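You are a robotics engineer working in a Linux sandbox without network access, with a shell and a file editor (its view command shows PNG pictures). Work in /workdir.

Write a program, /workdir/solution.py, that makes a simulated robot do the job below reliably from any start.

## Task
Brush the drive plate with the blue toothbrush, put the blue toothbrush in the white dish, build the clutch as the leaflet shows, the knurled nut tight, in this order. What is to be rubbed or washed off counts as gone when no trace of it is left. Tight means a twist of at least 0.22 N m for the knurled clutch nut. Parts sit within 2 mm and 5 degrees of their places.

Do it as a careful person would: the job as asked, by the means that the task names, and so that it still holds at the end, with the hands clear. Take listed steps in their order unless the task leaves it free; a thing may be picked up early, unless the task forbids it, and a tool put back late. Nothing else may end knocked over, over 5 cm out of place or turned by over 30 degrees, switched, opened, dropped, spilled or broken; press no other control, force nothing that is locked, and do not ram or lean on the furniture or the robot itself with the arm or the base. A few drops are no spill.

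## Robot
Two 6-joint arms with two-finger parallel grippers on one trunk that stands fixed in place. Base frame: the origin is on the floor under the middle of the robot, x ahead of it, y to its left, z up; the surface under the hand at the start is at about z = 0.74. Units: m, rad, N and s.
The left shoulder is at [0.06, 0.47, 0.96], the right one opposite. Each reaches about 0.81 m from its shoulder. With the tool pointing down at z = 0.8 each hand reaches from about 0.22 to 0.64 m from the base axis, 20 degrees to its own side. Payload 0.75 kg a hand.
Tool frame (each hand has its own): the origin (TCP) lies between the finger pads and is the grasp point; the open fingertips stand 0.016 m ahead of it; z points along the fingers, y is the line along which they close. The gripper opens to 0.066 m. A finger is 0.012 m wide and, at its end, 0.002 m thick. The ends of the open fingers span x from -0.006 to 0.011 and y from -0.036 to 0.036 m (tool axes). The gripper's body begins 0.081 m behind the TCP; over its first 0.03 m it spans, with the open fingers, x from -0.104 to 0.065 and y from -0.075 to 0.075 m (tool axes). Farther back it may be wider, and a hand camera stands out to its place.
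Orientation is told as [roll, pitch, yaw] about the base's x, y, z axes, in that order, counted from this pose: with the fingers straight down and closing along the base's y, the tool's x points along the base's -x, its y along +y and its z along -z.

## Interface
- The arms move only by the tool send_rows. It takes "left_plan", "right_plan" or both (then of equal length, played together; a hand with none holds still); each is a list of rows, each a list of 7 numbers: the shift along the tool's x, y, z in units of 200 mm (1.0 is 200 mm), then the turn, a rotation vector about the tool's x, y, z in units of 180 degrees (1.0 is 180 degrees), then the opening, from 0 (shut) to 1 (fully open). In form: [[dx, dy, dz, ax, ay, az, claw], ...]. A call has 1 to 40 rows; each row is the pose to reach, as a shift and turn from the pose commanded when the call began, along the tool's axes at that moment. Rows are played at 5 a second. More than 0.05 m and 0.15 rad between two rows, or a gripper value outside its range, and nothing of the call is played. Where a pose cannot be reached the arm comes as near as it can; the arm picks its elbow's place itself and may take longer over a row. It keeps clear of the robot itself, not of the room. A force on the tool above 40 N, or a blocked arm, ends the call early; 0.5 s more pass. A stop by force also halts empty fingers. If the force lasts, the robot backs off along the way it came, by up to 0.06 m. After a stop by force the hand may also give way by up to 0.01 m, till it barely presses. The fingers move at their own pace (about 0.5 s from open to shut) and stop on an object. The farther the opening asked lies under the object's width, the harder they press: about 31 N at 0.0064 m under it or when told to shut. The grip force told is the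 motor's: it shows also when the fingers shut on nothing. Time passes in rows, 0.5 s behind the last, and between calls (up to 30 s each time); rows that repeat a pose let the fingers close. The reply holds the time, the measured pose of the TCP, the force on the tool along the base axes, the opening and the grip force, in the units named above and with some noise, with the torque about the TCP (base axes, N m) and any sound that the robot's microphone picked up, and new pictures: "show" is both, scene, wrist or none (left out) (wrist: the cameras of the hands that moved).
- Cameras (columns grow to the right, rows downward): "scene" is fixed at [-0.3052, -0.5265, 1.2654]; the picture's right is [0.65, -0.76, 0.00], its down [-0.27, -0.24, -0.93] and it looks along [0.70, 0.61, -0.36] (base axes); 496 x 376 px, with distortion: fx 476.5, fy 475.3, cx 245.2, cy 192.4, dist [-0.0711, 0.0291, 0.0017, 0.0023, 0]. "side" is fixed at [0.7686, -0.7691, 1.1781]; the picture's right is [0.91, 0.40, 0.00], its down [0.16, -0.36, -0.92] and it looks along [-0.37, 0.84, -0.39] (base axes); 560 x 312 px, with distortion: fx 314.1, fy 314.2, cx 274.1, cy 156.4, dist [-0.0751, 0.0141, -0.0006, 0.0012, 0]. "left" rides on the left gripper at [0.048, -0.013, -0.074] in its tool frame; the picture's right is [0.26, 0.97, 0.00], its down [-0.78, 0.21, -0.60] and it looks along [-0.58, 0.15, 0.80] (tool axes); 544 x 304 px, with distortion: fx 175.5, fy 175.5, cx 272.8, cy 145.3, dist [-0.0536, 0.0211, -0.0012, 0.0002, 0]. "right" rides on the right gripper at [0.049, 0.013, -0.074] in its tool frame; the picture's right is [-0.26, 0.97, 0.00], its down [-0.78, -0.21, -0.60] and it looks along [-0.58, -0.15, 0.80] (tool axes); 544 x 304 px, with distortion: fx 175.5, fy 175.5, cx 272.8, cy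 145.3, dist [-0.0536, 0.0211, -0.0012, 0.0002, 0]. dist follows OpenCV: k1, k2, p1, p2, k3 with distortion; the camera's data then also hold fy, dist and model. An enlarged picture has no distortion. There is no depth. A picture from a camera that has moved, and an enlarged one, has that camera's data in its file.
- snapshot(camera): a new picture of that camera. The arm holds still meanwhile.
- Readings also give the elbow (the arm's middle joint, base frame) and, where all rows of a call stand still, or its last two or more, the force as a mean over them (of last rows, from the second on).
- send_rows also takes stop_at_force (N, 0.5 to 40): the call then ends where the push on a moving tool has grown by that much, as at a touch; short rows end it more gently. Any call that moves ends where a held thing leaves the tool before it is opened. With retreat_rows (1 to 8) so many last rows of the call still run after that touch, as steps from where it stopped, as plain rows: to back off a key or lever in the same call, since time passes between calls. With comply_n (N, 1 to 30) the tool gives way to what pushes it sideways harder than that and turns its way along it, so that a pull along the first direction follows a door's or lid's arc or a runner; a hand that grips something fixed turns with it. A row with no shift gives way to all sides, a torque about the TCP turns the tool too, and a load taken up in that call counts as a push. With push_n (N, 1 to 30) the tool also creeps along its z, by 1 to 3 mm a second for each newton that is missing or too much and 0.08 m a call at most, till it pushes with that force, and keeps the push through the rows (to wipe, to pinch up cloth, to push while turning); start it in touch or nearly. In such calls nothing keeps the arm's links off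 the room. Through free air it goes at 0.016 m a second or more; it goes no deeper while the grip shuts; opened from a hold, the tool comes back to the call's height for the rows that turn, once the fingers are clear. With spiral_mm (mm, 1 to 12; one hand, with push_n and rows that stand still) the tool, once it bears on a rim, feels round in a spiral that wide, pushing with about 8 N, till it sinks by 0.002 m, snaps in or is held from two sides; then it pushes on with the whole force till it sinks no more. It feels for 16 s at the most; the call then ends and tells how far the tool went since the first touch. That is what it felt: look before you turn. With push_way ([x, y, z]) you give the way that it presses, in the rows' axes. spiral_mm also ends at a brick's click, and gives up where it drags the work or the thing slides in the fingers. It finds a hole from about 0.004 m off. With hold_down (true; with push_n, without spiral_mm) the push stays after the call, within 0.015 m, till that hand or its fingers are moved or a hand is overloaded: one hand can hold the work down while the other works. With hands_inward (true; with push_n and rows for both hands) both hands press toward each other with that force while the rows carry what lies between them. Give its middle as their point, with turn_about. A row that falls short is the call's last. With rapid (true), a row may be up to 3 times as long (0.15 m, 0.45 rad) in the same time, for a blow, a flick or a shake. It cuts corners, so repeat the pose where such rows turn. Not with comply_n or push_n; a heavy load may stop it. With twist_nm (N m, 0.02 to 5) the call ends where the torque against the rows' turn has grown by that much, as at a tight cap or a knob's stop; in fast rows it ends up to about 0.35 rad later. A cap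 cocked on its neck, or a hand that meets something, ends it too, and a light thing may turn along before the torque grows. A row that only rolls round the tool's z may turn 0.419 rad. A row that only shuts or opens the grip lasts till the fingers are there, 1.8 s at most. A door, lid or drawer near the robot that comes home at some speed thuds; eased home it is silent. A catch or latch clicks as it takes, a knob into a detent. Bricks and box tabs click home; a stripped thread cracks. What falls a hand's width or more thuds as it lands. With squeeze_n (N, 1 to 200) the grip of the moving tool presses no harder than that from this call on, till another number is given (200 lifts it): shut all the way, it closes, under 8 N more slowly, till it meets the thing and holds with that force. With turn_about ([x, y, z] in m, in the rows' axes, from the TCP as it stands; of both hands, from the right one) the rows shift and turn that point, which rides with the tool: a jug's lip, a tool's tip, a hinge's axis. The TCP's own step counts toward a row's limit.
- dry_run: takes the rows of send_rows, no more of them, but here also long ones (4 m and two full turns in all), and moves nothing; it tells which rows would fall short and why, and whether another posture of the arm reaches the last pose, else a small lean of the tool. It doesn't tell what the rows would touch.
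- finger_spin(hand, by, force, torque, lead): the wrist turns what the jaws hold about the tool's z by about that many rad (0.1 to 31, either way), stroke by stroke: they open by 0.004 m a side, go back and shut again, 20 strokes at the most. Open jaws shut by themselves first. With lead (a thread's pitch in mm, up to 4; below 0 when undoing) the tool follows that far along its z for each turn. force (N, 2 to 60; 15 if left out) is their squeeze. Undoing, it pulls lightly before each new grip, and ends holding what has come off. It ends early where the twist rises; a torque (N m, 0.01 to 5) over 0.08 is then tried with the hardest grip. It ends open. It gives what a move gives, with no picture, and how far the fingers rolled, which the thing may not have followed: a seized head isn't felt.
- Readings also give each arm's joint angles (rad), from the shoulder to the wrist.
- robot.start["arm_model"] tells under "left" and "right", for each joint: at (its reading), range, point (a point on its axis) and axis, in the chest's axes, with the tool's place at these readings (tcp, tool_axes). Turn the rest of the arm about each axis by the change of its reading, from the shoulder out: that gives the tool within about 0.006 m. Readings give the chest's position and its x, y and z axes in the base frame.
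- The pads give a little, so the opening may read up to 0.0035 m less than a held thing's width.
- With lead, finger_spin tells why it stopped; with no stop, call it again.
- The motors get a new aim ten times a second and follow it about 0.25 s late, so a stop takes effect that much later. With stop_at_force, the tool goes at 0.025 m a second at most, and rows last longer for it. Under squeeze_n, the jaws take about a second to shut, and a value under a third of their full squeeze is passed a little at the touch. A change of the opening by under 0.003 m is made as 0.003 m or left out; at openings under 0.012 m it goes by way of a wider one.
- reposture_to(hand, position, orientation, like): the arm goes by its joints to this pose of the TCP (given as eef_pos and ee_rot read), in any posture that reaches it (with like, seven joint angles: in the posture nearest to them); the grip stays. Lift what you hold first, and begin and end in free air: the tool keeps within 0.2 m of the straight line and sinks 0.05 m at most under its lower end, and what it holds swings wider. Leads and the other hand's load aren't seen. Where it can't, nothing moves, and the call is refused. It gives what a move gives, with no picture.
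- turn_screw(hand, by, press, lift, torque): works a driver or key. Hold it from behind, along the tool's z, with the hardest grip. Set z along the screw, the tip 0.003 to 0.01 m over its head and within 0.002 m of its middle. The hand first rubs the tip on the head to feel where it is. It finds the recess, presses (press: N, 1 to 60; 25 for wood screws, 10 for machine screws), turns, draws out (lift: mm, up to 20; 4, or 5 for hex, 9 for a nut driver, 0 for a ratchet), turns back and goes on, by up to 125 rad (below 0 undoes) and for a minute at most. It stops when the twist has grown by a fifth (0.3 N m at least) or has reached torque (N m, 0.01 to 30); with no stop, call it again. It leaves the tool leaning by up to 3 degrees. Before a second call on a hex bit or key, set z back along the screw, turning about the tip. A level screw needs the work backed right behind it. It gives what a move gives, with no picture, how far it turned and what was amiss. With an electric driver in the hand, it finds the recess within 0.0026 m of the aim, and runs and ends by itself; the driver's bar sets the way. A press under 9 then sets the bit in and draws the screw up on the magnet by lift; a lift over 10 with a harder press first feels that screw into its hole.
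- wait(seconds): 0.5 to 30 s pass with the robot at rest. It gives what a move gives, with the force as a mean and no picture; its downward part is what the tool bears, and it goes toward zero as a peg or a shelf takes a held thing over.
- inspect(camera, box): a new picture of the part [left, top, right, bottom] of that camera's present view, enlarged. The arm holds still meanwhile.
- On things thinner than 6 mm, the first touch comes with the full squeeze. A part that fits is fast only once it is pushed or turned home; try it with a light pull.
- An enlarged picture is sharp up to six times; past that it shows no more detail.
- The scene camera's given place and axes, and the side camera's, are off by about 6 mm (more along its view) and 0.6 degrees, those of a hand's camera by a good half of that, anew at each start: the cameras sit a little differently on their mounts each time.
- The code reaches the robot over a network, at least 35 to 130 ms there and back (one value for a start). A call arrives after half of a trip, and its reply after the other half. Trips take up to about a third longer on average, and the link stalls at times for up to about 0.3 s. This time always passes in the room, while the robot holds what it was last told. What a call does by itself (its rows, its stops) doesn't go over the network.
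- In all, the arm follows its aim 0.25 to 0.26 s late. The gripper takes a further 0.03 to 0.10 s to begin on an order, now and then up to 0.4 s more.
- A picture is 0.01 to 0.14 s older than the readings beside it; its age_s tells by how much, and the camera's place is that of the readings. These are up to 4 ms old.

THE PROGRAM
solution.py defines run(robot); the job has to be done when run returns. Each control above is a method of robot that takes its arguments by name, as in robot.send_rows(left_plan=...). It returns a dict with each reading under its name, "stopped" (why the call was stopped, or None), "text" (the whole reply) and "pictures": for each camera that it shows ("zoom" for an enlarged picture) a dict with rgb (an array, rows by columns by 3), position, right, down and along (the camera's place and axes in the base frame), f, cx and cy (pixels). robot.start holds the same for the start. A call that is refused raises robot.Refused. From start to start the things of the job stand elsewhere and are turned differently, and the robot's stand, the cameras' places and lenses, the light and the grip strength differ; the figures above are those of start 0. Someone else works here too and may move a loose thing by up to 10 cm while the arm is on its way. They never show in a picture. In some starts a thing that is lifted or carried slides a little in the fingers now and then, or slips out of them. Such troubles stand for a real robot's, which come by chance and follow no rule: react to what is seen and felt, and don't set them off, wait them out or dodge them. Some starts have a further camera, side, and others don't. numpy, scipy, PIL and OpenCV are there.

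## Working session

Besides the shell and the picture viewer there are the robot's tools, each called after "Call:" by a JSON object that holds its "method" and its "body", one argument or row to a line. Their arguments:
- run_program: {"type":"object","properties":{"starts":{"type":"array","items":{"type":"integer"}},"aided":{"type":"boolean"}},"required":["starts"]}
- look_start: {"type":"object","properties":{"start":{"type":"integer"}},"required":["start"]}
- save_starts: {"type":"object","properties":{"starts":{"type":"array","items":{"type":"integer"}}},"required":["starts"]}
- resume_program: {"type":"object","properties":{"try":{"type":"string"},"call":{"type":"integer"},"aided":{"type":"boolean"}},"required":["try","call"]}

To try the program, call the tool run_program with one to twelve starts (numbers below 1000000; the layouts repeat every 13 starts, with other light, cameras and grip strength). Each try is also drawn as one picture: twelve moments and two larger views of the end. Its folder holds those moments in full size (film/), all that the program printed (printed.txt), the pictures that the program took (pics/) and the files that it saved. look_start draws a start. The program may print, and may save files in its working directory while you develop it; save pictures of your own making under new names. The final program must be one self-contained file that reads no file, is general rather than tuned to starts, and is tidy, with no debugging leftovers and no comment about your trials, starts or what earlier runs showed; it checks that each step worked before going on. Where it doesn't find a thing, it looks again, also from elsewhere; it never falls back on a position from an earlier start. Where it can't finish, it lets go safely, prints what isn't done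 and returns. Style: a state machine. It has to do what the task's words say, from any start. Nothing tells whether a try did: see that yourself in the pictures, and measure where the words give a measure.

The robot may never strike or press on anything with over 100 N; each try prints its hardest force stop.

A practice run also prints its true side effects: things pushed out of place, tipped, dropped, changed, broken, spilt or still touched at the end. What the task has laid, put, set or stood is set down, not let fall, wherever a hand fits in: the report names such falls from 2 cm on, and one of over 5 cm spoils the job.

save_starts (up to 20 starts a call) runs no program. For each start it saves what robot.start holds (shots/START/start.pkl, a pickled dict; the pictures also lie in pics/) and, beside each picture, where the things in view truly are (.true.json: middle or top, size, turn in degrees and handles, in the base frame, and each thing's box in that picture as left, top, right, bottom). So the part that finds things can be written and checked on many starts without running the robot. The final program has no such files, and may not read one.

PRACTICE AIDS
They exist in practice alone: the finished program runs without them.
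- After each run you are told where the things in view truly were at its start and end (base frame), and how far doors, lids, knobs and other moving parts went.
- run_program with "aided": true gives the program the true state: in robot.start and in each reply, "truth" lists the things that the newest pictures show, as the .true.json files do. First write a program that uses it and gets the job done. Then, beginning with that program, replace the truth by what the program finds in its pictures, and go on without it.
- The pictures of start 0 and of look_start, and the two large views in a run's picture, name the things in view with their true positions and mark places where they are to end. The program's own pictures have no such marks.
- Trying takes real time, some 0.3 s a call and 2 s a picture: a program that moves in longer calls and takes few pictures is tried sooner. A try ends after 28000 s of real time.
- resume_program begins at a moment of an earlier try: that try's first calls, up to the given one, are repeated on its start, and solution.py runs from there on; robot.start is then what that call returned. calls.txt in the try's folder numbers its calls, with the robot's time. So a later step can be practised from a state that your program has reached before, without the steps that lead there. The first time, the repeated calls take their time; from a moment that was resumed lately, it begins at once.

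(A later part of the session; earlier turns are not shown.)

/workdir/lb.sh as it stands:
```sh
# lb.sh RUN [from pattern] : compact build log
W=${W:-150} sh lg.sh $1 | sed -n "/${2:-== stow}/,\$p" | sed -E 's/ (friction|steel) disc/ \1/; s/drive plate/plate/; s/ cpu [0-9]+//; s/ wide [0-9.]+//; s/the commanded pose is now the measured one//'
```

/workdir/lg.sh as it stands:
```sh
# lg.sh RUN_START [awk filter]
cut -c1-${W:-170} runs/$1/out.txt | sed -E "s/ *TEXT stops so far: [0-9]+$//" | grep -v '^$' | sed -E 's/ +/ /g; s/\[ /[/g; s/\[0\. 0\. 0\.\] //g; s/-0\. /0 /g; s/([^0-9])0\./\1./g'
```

```bash
cd /workdir; sh lb.sh 026_start29 'take_part.*steel' | head -90 | cut -c1-140
```

```text
== take_part t=787 steel
 68 sight steel .95 299 [-.4 -1.7 -.4 .2 -.2 -5.9] T(649,-62,15) d[2 -1 0] y-66/-6 t0
 69 sight disc rest .62 56 [1.8 .5 0 . 0 6.1] 
== shift t=813 
 shiftplan left steel c inf False
 shiftplan right steel c 3.7 ('(383,-45) lean 4', 't38 h 69 s.528')
 70 sight plate .88 297 [-.5 -.2 -.2 -.1 -.1 -.1] T(476,-58,17) d[1 0 0] y23/23 t0
 71 sight steel .97 305 [.3 . -.2 .2 -.2 . ] T(649,-62,15) d[2 -1 0] y-66/-6 t0
 shiftplan right steel c 3.6 ('(383,-45) lean 4', 't38 h 69 s.528')
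 grip right t40 h -7 s.582 w23 
 72 sight steel .88 207 [-.2 .1 -.1 . -.1 -.1] T(649,-62,15) d[1 -1 0] y-66/-6 t0
 take [.5 .4 -1.5] [-7.9 -5. 3.2] w33.9
 take [.1 -.7 1.1] [-8.2 -5.2 3.1] w33.9
 take [1.2 -.3 1.7] [-5.4 -4.3 2.1] w33.9
 take [-.3 1.5 1.9] [-3.9 -3.1 1.8] w33.9
 take [-.2 0 -2.4] [-6.9 -5.4 3.3] w33.9
 closed [. -.8 -2.1] [.3 -.3 -.8] w22.2
 73 hold steel .88 167 [.1 -.6 .1 .2 -.1 -.2] w22.2 T(647,-64,45) d[1 -2 0] y-66/-6 t1
 74 hold steel .90 173 [.3 -1.2 -.6 -.1 -.1 -.3] w22.2 T(384,-49,25) d[2 1 0] y30/90 t5
 set [-1. .6 1.8] [-4.5 -3.8 1.5] w22.2
== take_part t=891 steel
 75 sight steel .90 268 [-.2 -1.5 -.6 -.6 .2 .7] T(382,-45,5) d[2 0 -1] y31/91 t5
 cost .6 grip left t21 h -5 s.537 w23 
 76 sight steel .93 189 [.2 .4 . -.2 -.1 . ] T(382,-45,5) d[1 0 -1] y31/91 t5
 take [.7 -1. 1.5] [-1.4 1.2 1.9] w33.9
 take [.1 1.2 .6] [-1.2 3.1 1.9] w33.9
 closed [.9 -.3 2.6] [-2.9 4.4 1.2] w22.2
 77 hold steel .86 155 [-2. -.3 2.1 . .3 .2] w22.2 T(379,-43,25) d[1 0 -1] y31/91 t4
== fit_part t=941 steel
 place t18 h 32 s.548
 78 hold steel .96 174 [-.3 0 .4 . 0 0 ] w22.2 T(567,118,108) d[2 1 0] y90/150 t1
 79 hold steel .81 147 [. .2 .2 0 . -.2] w22.2 T(568,119,64) d[1 1 0] y89/150 t4
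 80 sight jig .89 73 [.5 .2 .7 -.2 . .8] 
 disc [1.25 1.74 1.84] yaw .3 dip 4.3 [-1. 1.8 3.4]
 disc [1.14 1.81 1.71] yaw .5 dip 4.3 [-1.8 2.1 3.8]
 disc [1.98 1.74 1.9 ] yaw .5 dip 4.3 [-1.6 1.5 5.8]
 disc [1.71 1.84 1.69] yaw .8 dip 4.3 [. 1.6 4.6]
 disc [-.1 2.22 1.73] yaw .2 dip 4.3 [-4.6 5. 8.5]
 disc [2.11 1.75 1.26] yaw .8 dip 4.3 [-.2 2.9 2.5]
 disc [.55 1.99 1.6 ] yaw .8 dip 4.3 [-1.5 2.7 5.5]
 disc [-.02 1.5 2.52] yaw .6 dip 4.3 [-5. 4.1 7.2]
== check_seat t=988 
 81 sight steel .96 86 [-1.3 -.7 -1.3 .3 .2 .1] T(570,120,51) d[2 1 -1] y89/150 t0
== take_part t=988 friction
 82 sight friction .96 248 [-1.1 -1. -.2 -.2 .1 10.8] T(654,312,16) d[0 1 0] y-79/11 t0
 83 sight disc rest .68 66 [1.6 .4 .1 0 .1 -1.3] 
 cost .4 grip left t18 h 22 s.540 w24 
 84 sight friction .96 171 [-.1 .3 .3 .2 -.1 . ] T(654,312,16) d[0 1 0] y-79/11 t0
 take [.3 1.2 -.5] [-1.1 -.4 1.5] w35.1
 closed [.9 1.4 -.6] [.9 .4 4.2] w23.4
 85 hold friction .95 145 [1.4 -.1 -.3 -.1 -.4 1. ] w23.4 T(649,315,37) d[0 0 0] y-79/12 t1
== fit_part t=1011 friction
 place t18 h 30 s.546
 86 hold friction .95 143 [.2 -.1 -.1 -.2 .2 -.2] w23.4 T(571,121,115) d[1 1 -1] y-90/0 t0
 87 hold friction .93 140 [.2 -.4 .1 0 -.1 .1] w23.4 T(569,120,64) d[1 0 0] y-90/0 t3
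 88 sight jig .86 75 [.3 -.2 0 -.1 -.1 .5] 
 disc [-.2 .61 .55] yaw .1 dip 3.2 [. -.7 2. ]
 disc [.14 .86 -.75] yaw .4 dip 3.2 [-1.1 .1 1.1]
 disc [-.25 -.85 .05] yaw .3 dip 3.2 [-.4 -.7 1.5]
 disc [.05 .33 -.63] yaw .1 dip 3.2 [1.3 -1.1 1.8]
== check_seat t=1048 
 89 sight friction .94 169 [-.3 .5 -.4 .6 -.2 1.3] T(569,121,53) d[1 0 0] y-89/2 t0
== take_part t=1048 plate
 90 sight plate .81 260 [. .9 -.1 .1 .1 .3] T(476,-58,17) d[1 1 0] y23/23 t0
 cost inf== shift t=1053 
 shiftplan left plate c 1.8 ('(360,-10) lean 0', 't30 h -77 s.552')
 shiftplan right plate c .7 ('(420,-20) lean 0', 't10 h -51 s.556')
 91 sight plate .89 303 [-.1 -.8 .2 -.1 -.1 -.4] T(476,-58,17) d[1 0 0] y23/23 t0
 shiftplan right plate c .7 ('(420,-20) lean 0', 't10 h -51 s.556')
 grip right t10 h 38 s.561 w28 
 92 sight plate .83 247 [.3 0 .1 -.1 -.1 . ] T(476,-58,17) d[2 0 0] y23/23 t0
 take [-.6 -.7 -.9] [-.5 -.1 1.7] w45.9
 closed [-.6 -1. -1. ] [-4.7 -4.7 .9] w30.3
 93 hold plate .72 156 [.9 -.8 0 .3 -.4 .4] w30.3 T(476,-59,44) d[1 -1 1] y24/23 t0
 94 hold plate .73 157 [.2 .1 -.2 . . . ] w30.3 T(418,-19,35) d[2 -1 0] y-59/-60 t0
 set [-.6 -.9 .5] [-2.4 -3.5 2.4] w30.3
== take_part t=1146 plate
 95 sight plate .90 312 [. .5 -.1 0 .1 .7] T(418,-21,17) d[2 0 0] y-59/-59 t0
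 cost .4 grip left t18 h 40 s.563 w28 
 96 sight plate .71 209 [0 .7 -.2 .1 . 0 ] T(418,-21,17) d[2 1 0] y-59/-59 t0
 take [.6 -1.8 2.8] [.5 -1.4 .5] w45.9
 take [-.2 .6 -1.2] [-1.2 3.3 2.2] w45.9
 closed [-.4 .4 -1.2] [2.5 -2.4 1.6] w28.2
 97 hold plate .70 150 [-.3 -.1 .4 .3 -.1 -.2] w28.2 T(415,-16,37) d[2 0 0] y-59/-59 t2
== fit_part t=1196 plate
 place t18 h -10 s.562
 98 hold plate .65 137 [.3 -.5 .1 -.2 -.1 0 ] w28.2 T(568,122,115) d[0 0 0] y-90/-90 t1
 99 hold plate .62 135 [0 -.6 -.3 0 0 . ] w28.2 T(569,120,122) d[1 1 0] y-89/-89 t0
 100 sight jig .50 5 [3.9 .5 -.2 0 . .6] 
 peck [.5 -1.3 -1.8] [. .5 -1.2] w28.2
```

```bash
cd /workdir && wc -l src/*.py && ls runs | tail -20
```

```text
    94 src/a_geom.py
    50 src/b_kin.py
   100 src/c_shape.py
   195 src/d_parts.py
   178 src/e_view.py
    67 src/f_hand.py
   210 src/g_arm.py
   111 src/h_map.py
   141 src/i_a_world.py
   153 src/i_b_chart.py
   210 src/j_plan.py
   295 src/k_hand.py
   109 src/l_team.py
   452 src/m_job.py
  2365 total
022_start0
022_start10
022_start2
022_start7
023_start0
023_start10
023_start2
023_start7
024_start104
024_start105
024_start109
024_start111
025_start14
025_start16
025_start18
025_start22
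026_start24
026_start27
026_start29
026_start33
```

```bash
cd /workdir && cat src/m_job.py
```

```text
# ----------------------------------------------------------------------------- the job

RUBBING = 0.55              # the way that the bristles go on each eighth of the plate
UNDER_BRUSH = flat(-21 * MM, 0, 0)      # the place of the brush's rest
DISH_FLOOR = 4.5 * MM
# Heights on the jig.
HUB_TOP, PLATE_TOP, SHAFT_TOP, STUD_TOP = 55 * MM, 86.6 * MM, 88.5 * MM, 102.5 * MM
NUT_ON, NUT_HOME, PITCH = 97.5 * MM, 90 * MM, 1.25 * MM
# The parts in the leaflet's order, with the heights of their undersides.
STEPS = ([(FRICTION, 45.8 * MM), (STEEL, 49.8 * MM), (FRICTION, 51.8 * MM), (PLATE, 52.4 * MM)]
         + [(SPRING, 55.4 * MM)] * 7 + [(COVER, 77.6 * MM), (NUT, NUT_ON)])
# The rims that a part has to pass on its way down, and the play that it has there.
GATES = {PLATE: [(STUD_TOP, 2 * MM), (SHAFT_TOP, 1.2 * MM)], COVER: [(PLATE_TOP, 1.2 * MM)],
         NUT: [(STUD_TOP, 1 * MM)]}


class Job(Team):
    """The state machine. Each state is a method that returns the next one. After a mishap the
    job takes up again at its phase: the state that decides what the present task still needs."""

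    PATIENCE = 30               # states that may pass without progress

    def __init__(self, robot):
        super().__init__(robot)
        self.phase, self.tries = self.calibrate_left, 0
        self.shots = []
        self.stained = list(spokes(8, FIRST_SECTOR + np.pi / 8))    # where the plate is still to be brushed
        self.rounds = 0
        self.cleared = False        # no part lies too close to the jig
        self.seating = None         # the part that was let go on the jig, and its place there
        self.misfits = 0            # times that the part in the hand was offered to its place
        self.turned = 0.0
        self.undone = ["brush the drive plate", "put the toothbrush in the dish", "build the clutch",
                       "tighten the nut"]

    def run(self):
        state = self.phase
        while state:
            self.tries += 1
            if self.tries > self.PATIENCE:
                state = self.begin(self.give_up) if self.phase not in (self.give_up, self.finish) else None
            try:
                state = state and state()
            except Exception as trouble:
                print(f"Trouble: {trouble}.")
                self.note(trouble)
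                state = self.recover
        print("Not done: " + "; ".join(self.undone) + "." if self.undone else "The job is done.")

    def note(self, trouble):
        pass

    def begin(self, phase, done=None):
        """Go on to a phase, having made progress."""
        self.phase, self.tries = phase, 0
        if done:
            self.undone.remove(done)
        return phase

    def recover(self):
        """Draw the hand that was at work straight up and clear."""
        hand = self.out
        hand.ease()
        if not hand.held and hand.claw == 0:
            hand.grip(hand.width + 12 * MM)
        lift = max(20 * MM, self.world.lift(move(hand.tool, hand.bulk())))
        if hand.tool[2, 3] < TABLE + 0.16:
            hand.need(hand.slide(hand.raised(hand.tool, lift), 6 * MM))
        if hand.held:
            hand.check_hold(3)
        return self.phase

    def give_up(self):
        """Put down what is still held."""
        for hand in self.hands:
            if hand.held and self.tries < 8:
                self.lay_brush() if hand.held.kind is BRUSH else self.put_down(hand)
            elif hand.held:
                self.use(hand).slide(shifted(hand.tool, UP * (TABLE - hand.tool[2, 3])), 4 * MM, stop_at_force=10)
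                hand.release(hand.width + 10 * MM, 50 * MM)
        return self.begin(self.finish)

    def finish(self):
        self.out.park()

    # -- getting to know the arms and the table

    def first_scan(self, hand):
        for place, least in zip(SCANS[hand.name], (0.8, 0.75, 0.7, 0.6)):
            self.scan(hand, [place])
            if hand.learn_mount(least):
                break
        else:
            raise Mishap(f"the {hand.name} camera does not show the fingers")
        self.shots = [shot for shot in self.shots if shot[0] is not hand] + self.scan(hand)

    def calibrate_left(self):
        self.world.things.clear()
        self.first_scan(self.left)
        jigs = Chart(self.shots, STOCK[JIG][0]).things(JIG, self.world)
        if not (jigs and self.left.calibrate(jigs[0], 0.23)):
            raise Mishap("the jig is not to be seen")
        self.world.add(jigs[0])
        self.take_stock(self.shots)
        return self.begin(self.calibrate_right)

    def calibrate_right(self):
        """The left hand sees the plate before and after the right one, in case it is moved meanwhile."""
        plate = self.find(self.left, self.loose(PLATE)[0])
        before = plate.T
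        self.first_scan(self.right)
        calibrated = self.right.calibrate(plate, 0.17)
        by_right, plate.T = plate.T, before
        if not (calibrated and self.use(self.left).recognise(plate) and length(plate.T[:2, 3] - before[:2, 3]) < 4 * MM):
            raise Mishap("the drive plate is not where it was")
        self.align(plate.T[:3, 3], by_right[:3, 3])
        return self.begin(self.survey)

    def survey(self):
        """Enter all things anew, now that the pictures fit together, and look again for those missing."""
        self.world.things = self.world.all(JIG) + self.world.all(PLATE)
        if not self.take_stock(self.shots):
            self.take_stock([shot for hand in self.hands for shot in self.scan(hand, shift=(-0.06, 0.1))])
        for brush in self.world.all(BRUSH):
            self.world.add(Thing(BRUSH_REST, brush.T @ UNDER_BRUSH))
        return self.begin(self.brush)

    # -- brushing

    def brush(self):
        hand = self.right
        if self.left.held:
            self.put_down(self.left)
        if hand.held and hand.held.kind is not BRUSH:
            self.put_down(hand)
        if not hand.held:
            return self.take_brush
        return self.rub if self.stained else self.inspect_plate

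    def take_brush(self):
        hand, plate = self.right, self.loose(PLATE)[0]
        brush = self.find(hand, self.loose(BRUSH)[0])
        if brush.level is not None:
            self.world.one(BRUSH_REST).T = brush.T @ UNDER_BRUSH
        costs = {grip: self.planner.taking(hand, brush, grip) + self.planner.rubbing(hand, plate, grip.T).mean()
                 for grip in grips_for(brush, self.world)}
        if min(costs.values()) == np.inf:
            raise Mishap("the toothbrush is out of reach")
        self.take(hand, brush, min(costs, key=costs.get))
        return self.phase

    def turn_plate(self):
        """Move and turn the plate so that the brush reaches what is left to do."""
        hand, grasp = self.right, self.right.grasp
        costs_at = cache(lambda x, y: self.planner.rubbing(hand, Thing(PLATE, flat(x, y, TABLE)), grasp))

        def brushing(plate):
            angles = np.array(self.stained) + yaw_of(plate.T) - hand.bearing(plate.middle)
            return 2 * costs_at(*plate.T[:2, 3])[np.floor(angles / (np.pi / 4)).astype(int) % 8].mean()

        if self.tries > 10:
            self.lay_brush()
        self.shift(self.loose(PLATE)[0], hand, brushing)
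        return self.brush

    def rub(self):
        """Rub one part of the plate, as low as makes the bristles drag. The plate creeps under
        them, so it is looked at anew each time."""
        hand = self.right
        plate = self.find(hand, self.loose(PLATE)[0])
        self.use(hand).check_hold(2)
        slid = step_of(inv(hand.hold.T) @ hand.grasp)
        if length(slid[:3]) > 10 * MM or length(slid[3:]) > 18 * DEG:
            self.lay_brush()
            return self.brush
        for angle in self.stained:
            T, half, cost = self.planner.stroke(hand, plate, angle, hand.grasp)
            if cost < AWKWARD:
                break
        else:
            return self.turn_plate
        bristles = move(inv(hand.grasp), BRISTLES)
        reach = length((move(T, bristles) - hand.chain.shoulder)[:2])
        hand.travel(shifted(T, UP * 17 * MM))
        hand.need(hand.poise(shifted(T, UP * 7.5 * MM), bristles, 2.5 * MM))
        plate.known, height, lag, rubbed = False, 7.5 * MM, 0.0, 0.0
        while rubbed < RUBBING:
            bears = lag > 3.5 * MM
            if not bears:
                height -= 0.7 * MM + 0.6 * max(0.0, hand.miss(T, bristles)[2] - 1 * MM)
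            elif lag > 10 * MM:
                height += 0.7 * MM
            if abs(height) > 12 * MM:
                raise Mishap("the bristles do not run on the drive plate")
            middle, swing = hand.joints_for(shifted(T, UP * height)), half + np.clip(lag, 0, 6 * MM)
            hand.goal = np.r_[hand.goal[0], middle[1:]]
            sides = (0, -1, -1, 0, 1, 1) * (3 if bears else 1)
            hand.need(hand.send([middle + np.eye(6)[0] * side * swing / reach for side in sides]))
            lag = (hand.goal[0] - hand.q[0]) * reach
            rubbed += 12 * max(swing - lag, 4 * MM) * (bears and lag > 3 * MM)
            hand.note("rub", height, lag, hand.miss(T, bristles)[2])
        hand.need(hand.slide(hand.raised(hand.tool, 40 * MM), 8 * MM))
        self.stained.remove(angle)
        return self.begin(self.brush)

    def inspect_plate(self):
        """Look at the plate from several sides for brown that is left."""
        hand = self.right
        plate, tints = self.find(hand, self.loose(PLATE)[0]), []
        for aside, lean in ((0, 0.6), (-0.9, 0.4), (0.9, 0.3), (0, 0)):
            if self.use(hand).view(plate.middle, 0.19, aside, lean):
                view = hand.picture(plate.points, 25 * MM)
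                if hand.sight(plate, 3 * MM, 3 * DEG, view):
                    tints.append(browning(view, inv(hand.camera(view)) @ plate.T))
                    hand.note("tint", tints[-1] / 10)
            if len(tints) > 1 and np.isfinite(tints).any(0).all():
                break
        if not tints:
            raise Mishap("the drive plate is not to be seen")
        brown = np.any(np.nan_to_num(tints) > CLEAN, 0).reshape(8, 2).any(1)
        self.rounds += 1
        if brown.any() and self.rounds < 4:
            self.stained = list(spokes(8, FIRST_SECTOR + np.pi / 8)[brown])
            return self.begin(self.brush)
        return self.begin(self.stow, None if brown.any() else "brush the drive plate")

    def lay_brush(self):
        """Lay the toothbrush in the dish, on its bristles."""
        hand = self.right
        dish = self.find(hand, self.loose(DISH)[0])
        lying = pose((BRISTLES[0], 0, DISH_FLOOR)) @ SCRUBBING
        places = [flat(*dish.T[:2, 3], TABLE, yaw_of(dish.T) + turn + askew * DEG) @ lying
                  for turn in (0, np.pi) for askew in (0, -8, 8)]
        place = self.planner.place_for(self.use(hand), places, 25 * MM)
        if place is None:
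            raise Mishap("the dish is out of reach")
        hand.set_down(place)

    def stow(self):
        """Put the toothbrush in the dish, and see that it lies there."""
        if self.right.held:
            self.lay_brush()
        brush, dish = self.find(self.right, self.loose(BRUSH)[0]), self.find(self.right, self.loose(DISH)[0])
        if np.all(np.abs(move(inv(dish.T), brush.points)[:, :2]) < np.array([118, 48]) * MM):
            return self.begin(self.build, "put the toothbrush in the dish")
        return self.take_brush

    # -- building

    @property
    def step(self):
        return STEPS[sum(thing.fitted for thing in self.world.things)]

    def places(self):
        """The poses in which the next part may be put on the jig, and how high over them it clears the stud."""
        (kind, height), jig = self.step, self.world.one(JIG).T
        if kind is SPRING:
            standing = [spring.T[:3, 3] for spring in self.world.all(SPRING) if spring.fitted]
            return [flat(*hole[:2], jig[2, 3] + height, yaw) for hole in move(self.world.one(PLATE).T, HOLES)
                    for yaw in HEADINGS if all(length(hole - other) > 15 * MM for other in standing)], 18 * MM
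        yaws = spokes(round(2 * np.pi / kind.shape.period), KEY) if kind.shape.period else HEADINGS
        height = HUB_TOP + 2 * MM if kind in DISCS else height
        return [jig @ flat(0, 0, height, yaw) for yaw in yaws], STUD_TOP + 8 * MM - height

    def build(self):
        if self.right.held:
            self.put_down(self.right)
        if self.left.held:
            return self.fit_part
        return self.check_seat if self.seating else self.take_part if self.cleared else self.clear_jig

    def clear_jig(self):
        """Move away the parts that the growing clutch would shut in."""
        hand, jig = self.left, self.world.one(JIG)
        for part in self.world.all(NUT) + self.world.all(COVER) + self.world.all(SPRING):
            if (self.tries < 12 and not part.moves and length(part.middle - jig.middle) < 0.17
                    and self.planner.taking_later(hand, part) > AWKWARD / 2):
                self.shift(part, hand, lambda part: self.planner.taking_later(hand, part))
                return self.build
        self.cleared = True
        return self.begin(self.build)

    def take_part(self):
        """Take the next part, the farthest first. What the left hand cannot use as it lies is moved first."""
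        hand, (places, rise) = self.left, self.places()
        part = max(self.loose(self.step[0]),
                   key=lambda part: (part.level is None) + length(part.middle - hand.chain.shoulder))
        near = length((part.middle - hand.chain.shoulder)[:2]) < hand.REACH
        part = self.find(hand if near else self.right, part)
        grip, _, cost = self.planner.best(hand, part, places, rise) if near else (None, None, np.inf)
        limit = cost - 3 * (1 + part.moves)
        if limit < 1 or not self.shift(part, hand, lambda part: self.planner.best(hand, part, places, rise)[2], limit):
            self.take(hand, part, grip)
        self.misfits = 0
        return self.build

    def fit_part(self):
        hand, (kind, height), (places, rise) = self.use(self.left), self.step, self.places()
        part, place = hand.held, self.planner.place_for(hand, places, rise)
        self.misfits += 1
        if place is None or self.misfits > 3:
            self.put_down(hand)
            part.known = False
            return self.build
        hand.travel(shifted(place, UP * rise) @ hand.grasp)
        hand.check_hold(2)
        fit = self.fit_disc if kind in DISCS else self.fit_spring if kind is SPRING else self.fit_on_shaft
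        self.seating = part, fit(place, height)
        hand.release(hand.width + (6 if kind in DISCS else 9) * MM, 57 * MM if kind in DISCS else 38 * MM)
        return self.check_seat

    def line_up(self, base, place, rim):
        """Hold the part just over the rim that it has to pass, and see both from there.
        `place` gives the part's pose at a height, from the pose of its base."""
        hand = self.left
        hand.need(hand.poise(place(rim + 4 * MM) @ hand.grasp, inv(hand.grasp)[:3, 3]))
        hand.check_hold(1)
        hand.sight(base, 0.7 * MM, 0.4 * DEG)
        hand.need(hand.poise(place(rim + 4 * MM) @ hand.grasp, inv(hand.grasp)[:3, 3]))

    def fit_disc(self, place, height):
        """The inner finger stops on the hub, so the disc goes on with its far side low and drops the rest."""
        hand, jig = self.left, self.world.one(JIG)
        yaw = yaw_of(inv(jig.T) @ place)

        def dipped(lift):
            tips = move(hand.grasp, finger_points(hand.width)[:16])
            near = unit(np.r_[tips.mean(0)[:2], 0])
            inner = (tips @ near).min()
            top = HUB_TOP + max(0.0, 0.6 * MM - tips[:, 2].min())
            dip = np.clip((top - height - 0.8 * MM) / (inner + 50 * MM), 0, 5 * DEG)
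            tilted = pose(UP * (top - dip * inner + lift), rot(np.cross(near, UP) * dip))
            return jig.T @ flat(0, 0, 0, yaw) @ tilted

        hand.need(hand.slide(dipped(18 * MM) @ hand.grasp, 8 * MM))
        self.line_up(jig, dipped, 4 * MM)
        bias = np.zeros(3)
        for attempt in range(8):
            hand.need(hand.stroke(shifted(dipped(-0.5 * MM), bias) @ hand.grasp, 10 * MM))
            miss = hand.held_miss(dipped(0))
            hand.note("disc", miss, yaw_of(inv(dipped(0)) @ hand.tool @ inv(hand.grasp)), dipped(0))
            if length(miss[:2]) < (0.5 + 0.05 * attempt) * MM and miss[2] < (1.2 + 0.1 * attempt) * MM:
                break
            bias[:2] -= 0.5 * miss[:2]
        return jig.T @ flat(0, 0, height, yaw)

    def fit_spring(self, place, height):
        hand, plate = self.left, self.world.one(PLATE)
        hole = (inv(plate.T) @ place)[:3, 3] * [1, 1, 0]

        def at(z):
            return flat(*move(plate.T, hole + UP * z), yaw_of(place))

        self.line_up(plate, at, FACE)
        if not hand.enter(at(FACE - 0.35 * MM), 4.5 * MM, 0.9 * MM):
            raise Mishap("the spring does not go into its hole")
        hand.settle(at(2 * MM))
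        return at(3 * MM)

    def fit_on_shaft(self, place, height):
        hand, jig, kind = self.left, self.world.one(JIG), self.left.held.kind
        yaw, top = yaw_of(inv(jig.T) @ place), GATES[kind][0][0]

        def at(z, twist=0):
            return jig.T @ flat(0, 0, z, yaw + twist * DEG)

        hand.need(hand.slide(at(top + 10 * MM) @ hand.grasp, 6 * MM))
        self.line_up(jig, at, top)
        if not all(hand.enter(at(rim), 5.5 * MM, play) for rim, play in GATES[kind]):
            raise Mishap(f"the {kind.name} does not go onto the shaft")
        twists = (0, 3, -3, 6, -6) if kind is PLATE else (0,)
        if not any(hand.settle(at(height, twist)) < 2.5 * MM for twist in twists):
            raise Mishap(f"the {kind.name} does not go home")
        return at(height)

    def sits(self, part, seat):
        """Whether a part is seen at its seat, from where the hand is or else from two more sides.
        If not, it is left at the pose in which it was seen last."""
        hand, seen = self.use(self.left), seat
        for side, doubt in ((None, 0.7 * MM), ((0, 0.1), 1 * MM), ((0.9, 0.4), 4 * MM)):
            part.T, part.level = seat, None
            if (not side or hand.view(part.middle, 0.12 + 0.8 * part.kind.radius, *side)) and hand.sight(
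                    part, doubt, 3 * DEG):
                seen, off = part.T, inv(seat) @ part.T
                if length(off[:2, 3]) < 2 * MM and abs(off[2, 3]) + 0.5 * part.kind.radius * tilt_of(off) < 2.3 * MM:
                    return True
        part.T = seen
        return False

    def check_seat(self):
        part, seat = self.seating
        sits, self.seating = self.sits(part, seat), None
        if not sits:
            raise Mishap(f"the {part.kind.name} does not sit in its place")
        part.T, part.level, part.fitted = flat(*part.T[:2, 3], seat[2, 3], yaw_of(part.T)), seat[2, 3], True
        if part.kind is NUT:
            return self.begin(self.tighten, "build the clutch")
        return self.begin(self.build)

    # -- tightening

    def tighten(self):
        """Turn the nut stroke by stroke, until it has twice in a row withstood the wrist."""
        hand, jig, nut = self.use(self.left), self.world.one(JIG), self.world.one(NUT)
        travel = 2 * np.pi * (NUT_ON - NUT_HOME) / PITCH

        def at(yaw, lift=0.0):
            height = max(NUT_HOME, NUT_ON - PITCH * (self.turned + first - yaw) / (2 * np.pi))
            return flat(*move(jig.T, UP * (height + lift)), yaw) @ grasp

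        grasp, first, last = self.planner.turns(hand, nut)
        hand.claw = NUT_OPENING / OPENING
        hand.travel(at(first, 30 * MM))
        hand.sight(jig, 0.7 * MM, 0.4 * DEG)
        hand.need(hand.poise(at(first, 6 * MM)))
        stops = 0
        while stops < 2:
            if length(hand.miss(at(first, 0.5 * MM))) > 1.5 * MM:
                hand.need(hand.poise(at(first, 0.5 * MM), within=1.2 * MM))
            hand.ease()
            hand.grip(0)
            if abs(hand.width - 2 * NUT.radius + 1.5 * MM) > 3.5 * MM:
                raise Mishap("the fingers missed the knurled nut")
            slow = stops > 0 or self.turned > travel + 1.5
            yaws = np.arange(first, max(last, first - 1) if slow else last, -0.03 if slow else -0.13)[1:]
            twist = 0.36 if slow and self.turned < travel + 4 else 0.26
            arrived = hand.send([hand.joints_for(at(yaw, -0.6 * MM)) for yaw in yaws], twist_nm=twist)
            hand.need(arrived or hand.says("the torque grew"))
            stroke = (first - yaw_of(hand.tool @ inv(grasp)) + 0.5) % (2 * np.pi) - 0.5
            hand.note("turn", stroke / DEG / 1e3, self.turned / DEG / 1e3, twist, hand.miss(at(first - stroke)), hand.torque)
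            self.turned += max(0.0, stroke)
            stops = 0 if arrived or self.turned < travel - 2 else stops + 1
            hand.grip(NUT_OPENING, 3)
            if stops < 2:
                back = np.linspace(first - stroke, first + 0.03, 2 + int(abs(stroke) / 0.35))[1:]
                lift = PITCH * (first - back) / (2 * np.pi) * (self.turned < travel)
                hand.need(hand.send([hand.joints_for(at(yaw, z + 0.5 * MM)) for yaw, z in zip(back, lift)]
                                    + [hand.joints_for(at(first, 0.5 * MM))] * 2, rapid=True))
            self.tries += 0.25
            if self.tries > self.PATIENCE:
                raise Mishap("the knurled nut does not come tight")
        hand.release(NUT_OPENING, 38 * MM)
        if not self.sits(nut, jig.T @ flat(0, 0, NUT_HOME)):
            self.turned = travel - 2 * np.pi * max(0.0, nut.T[2, 3] - jig.T[2, 3] - NUT_HOME) / PITCH
            raise Mishap("the knurled nut is not down on the cover")
        return self.begin(self.finish, "tighten the nut")


def run(robot):
    Job(robot).run()
```

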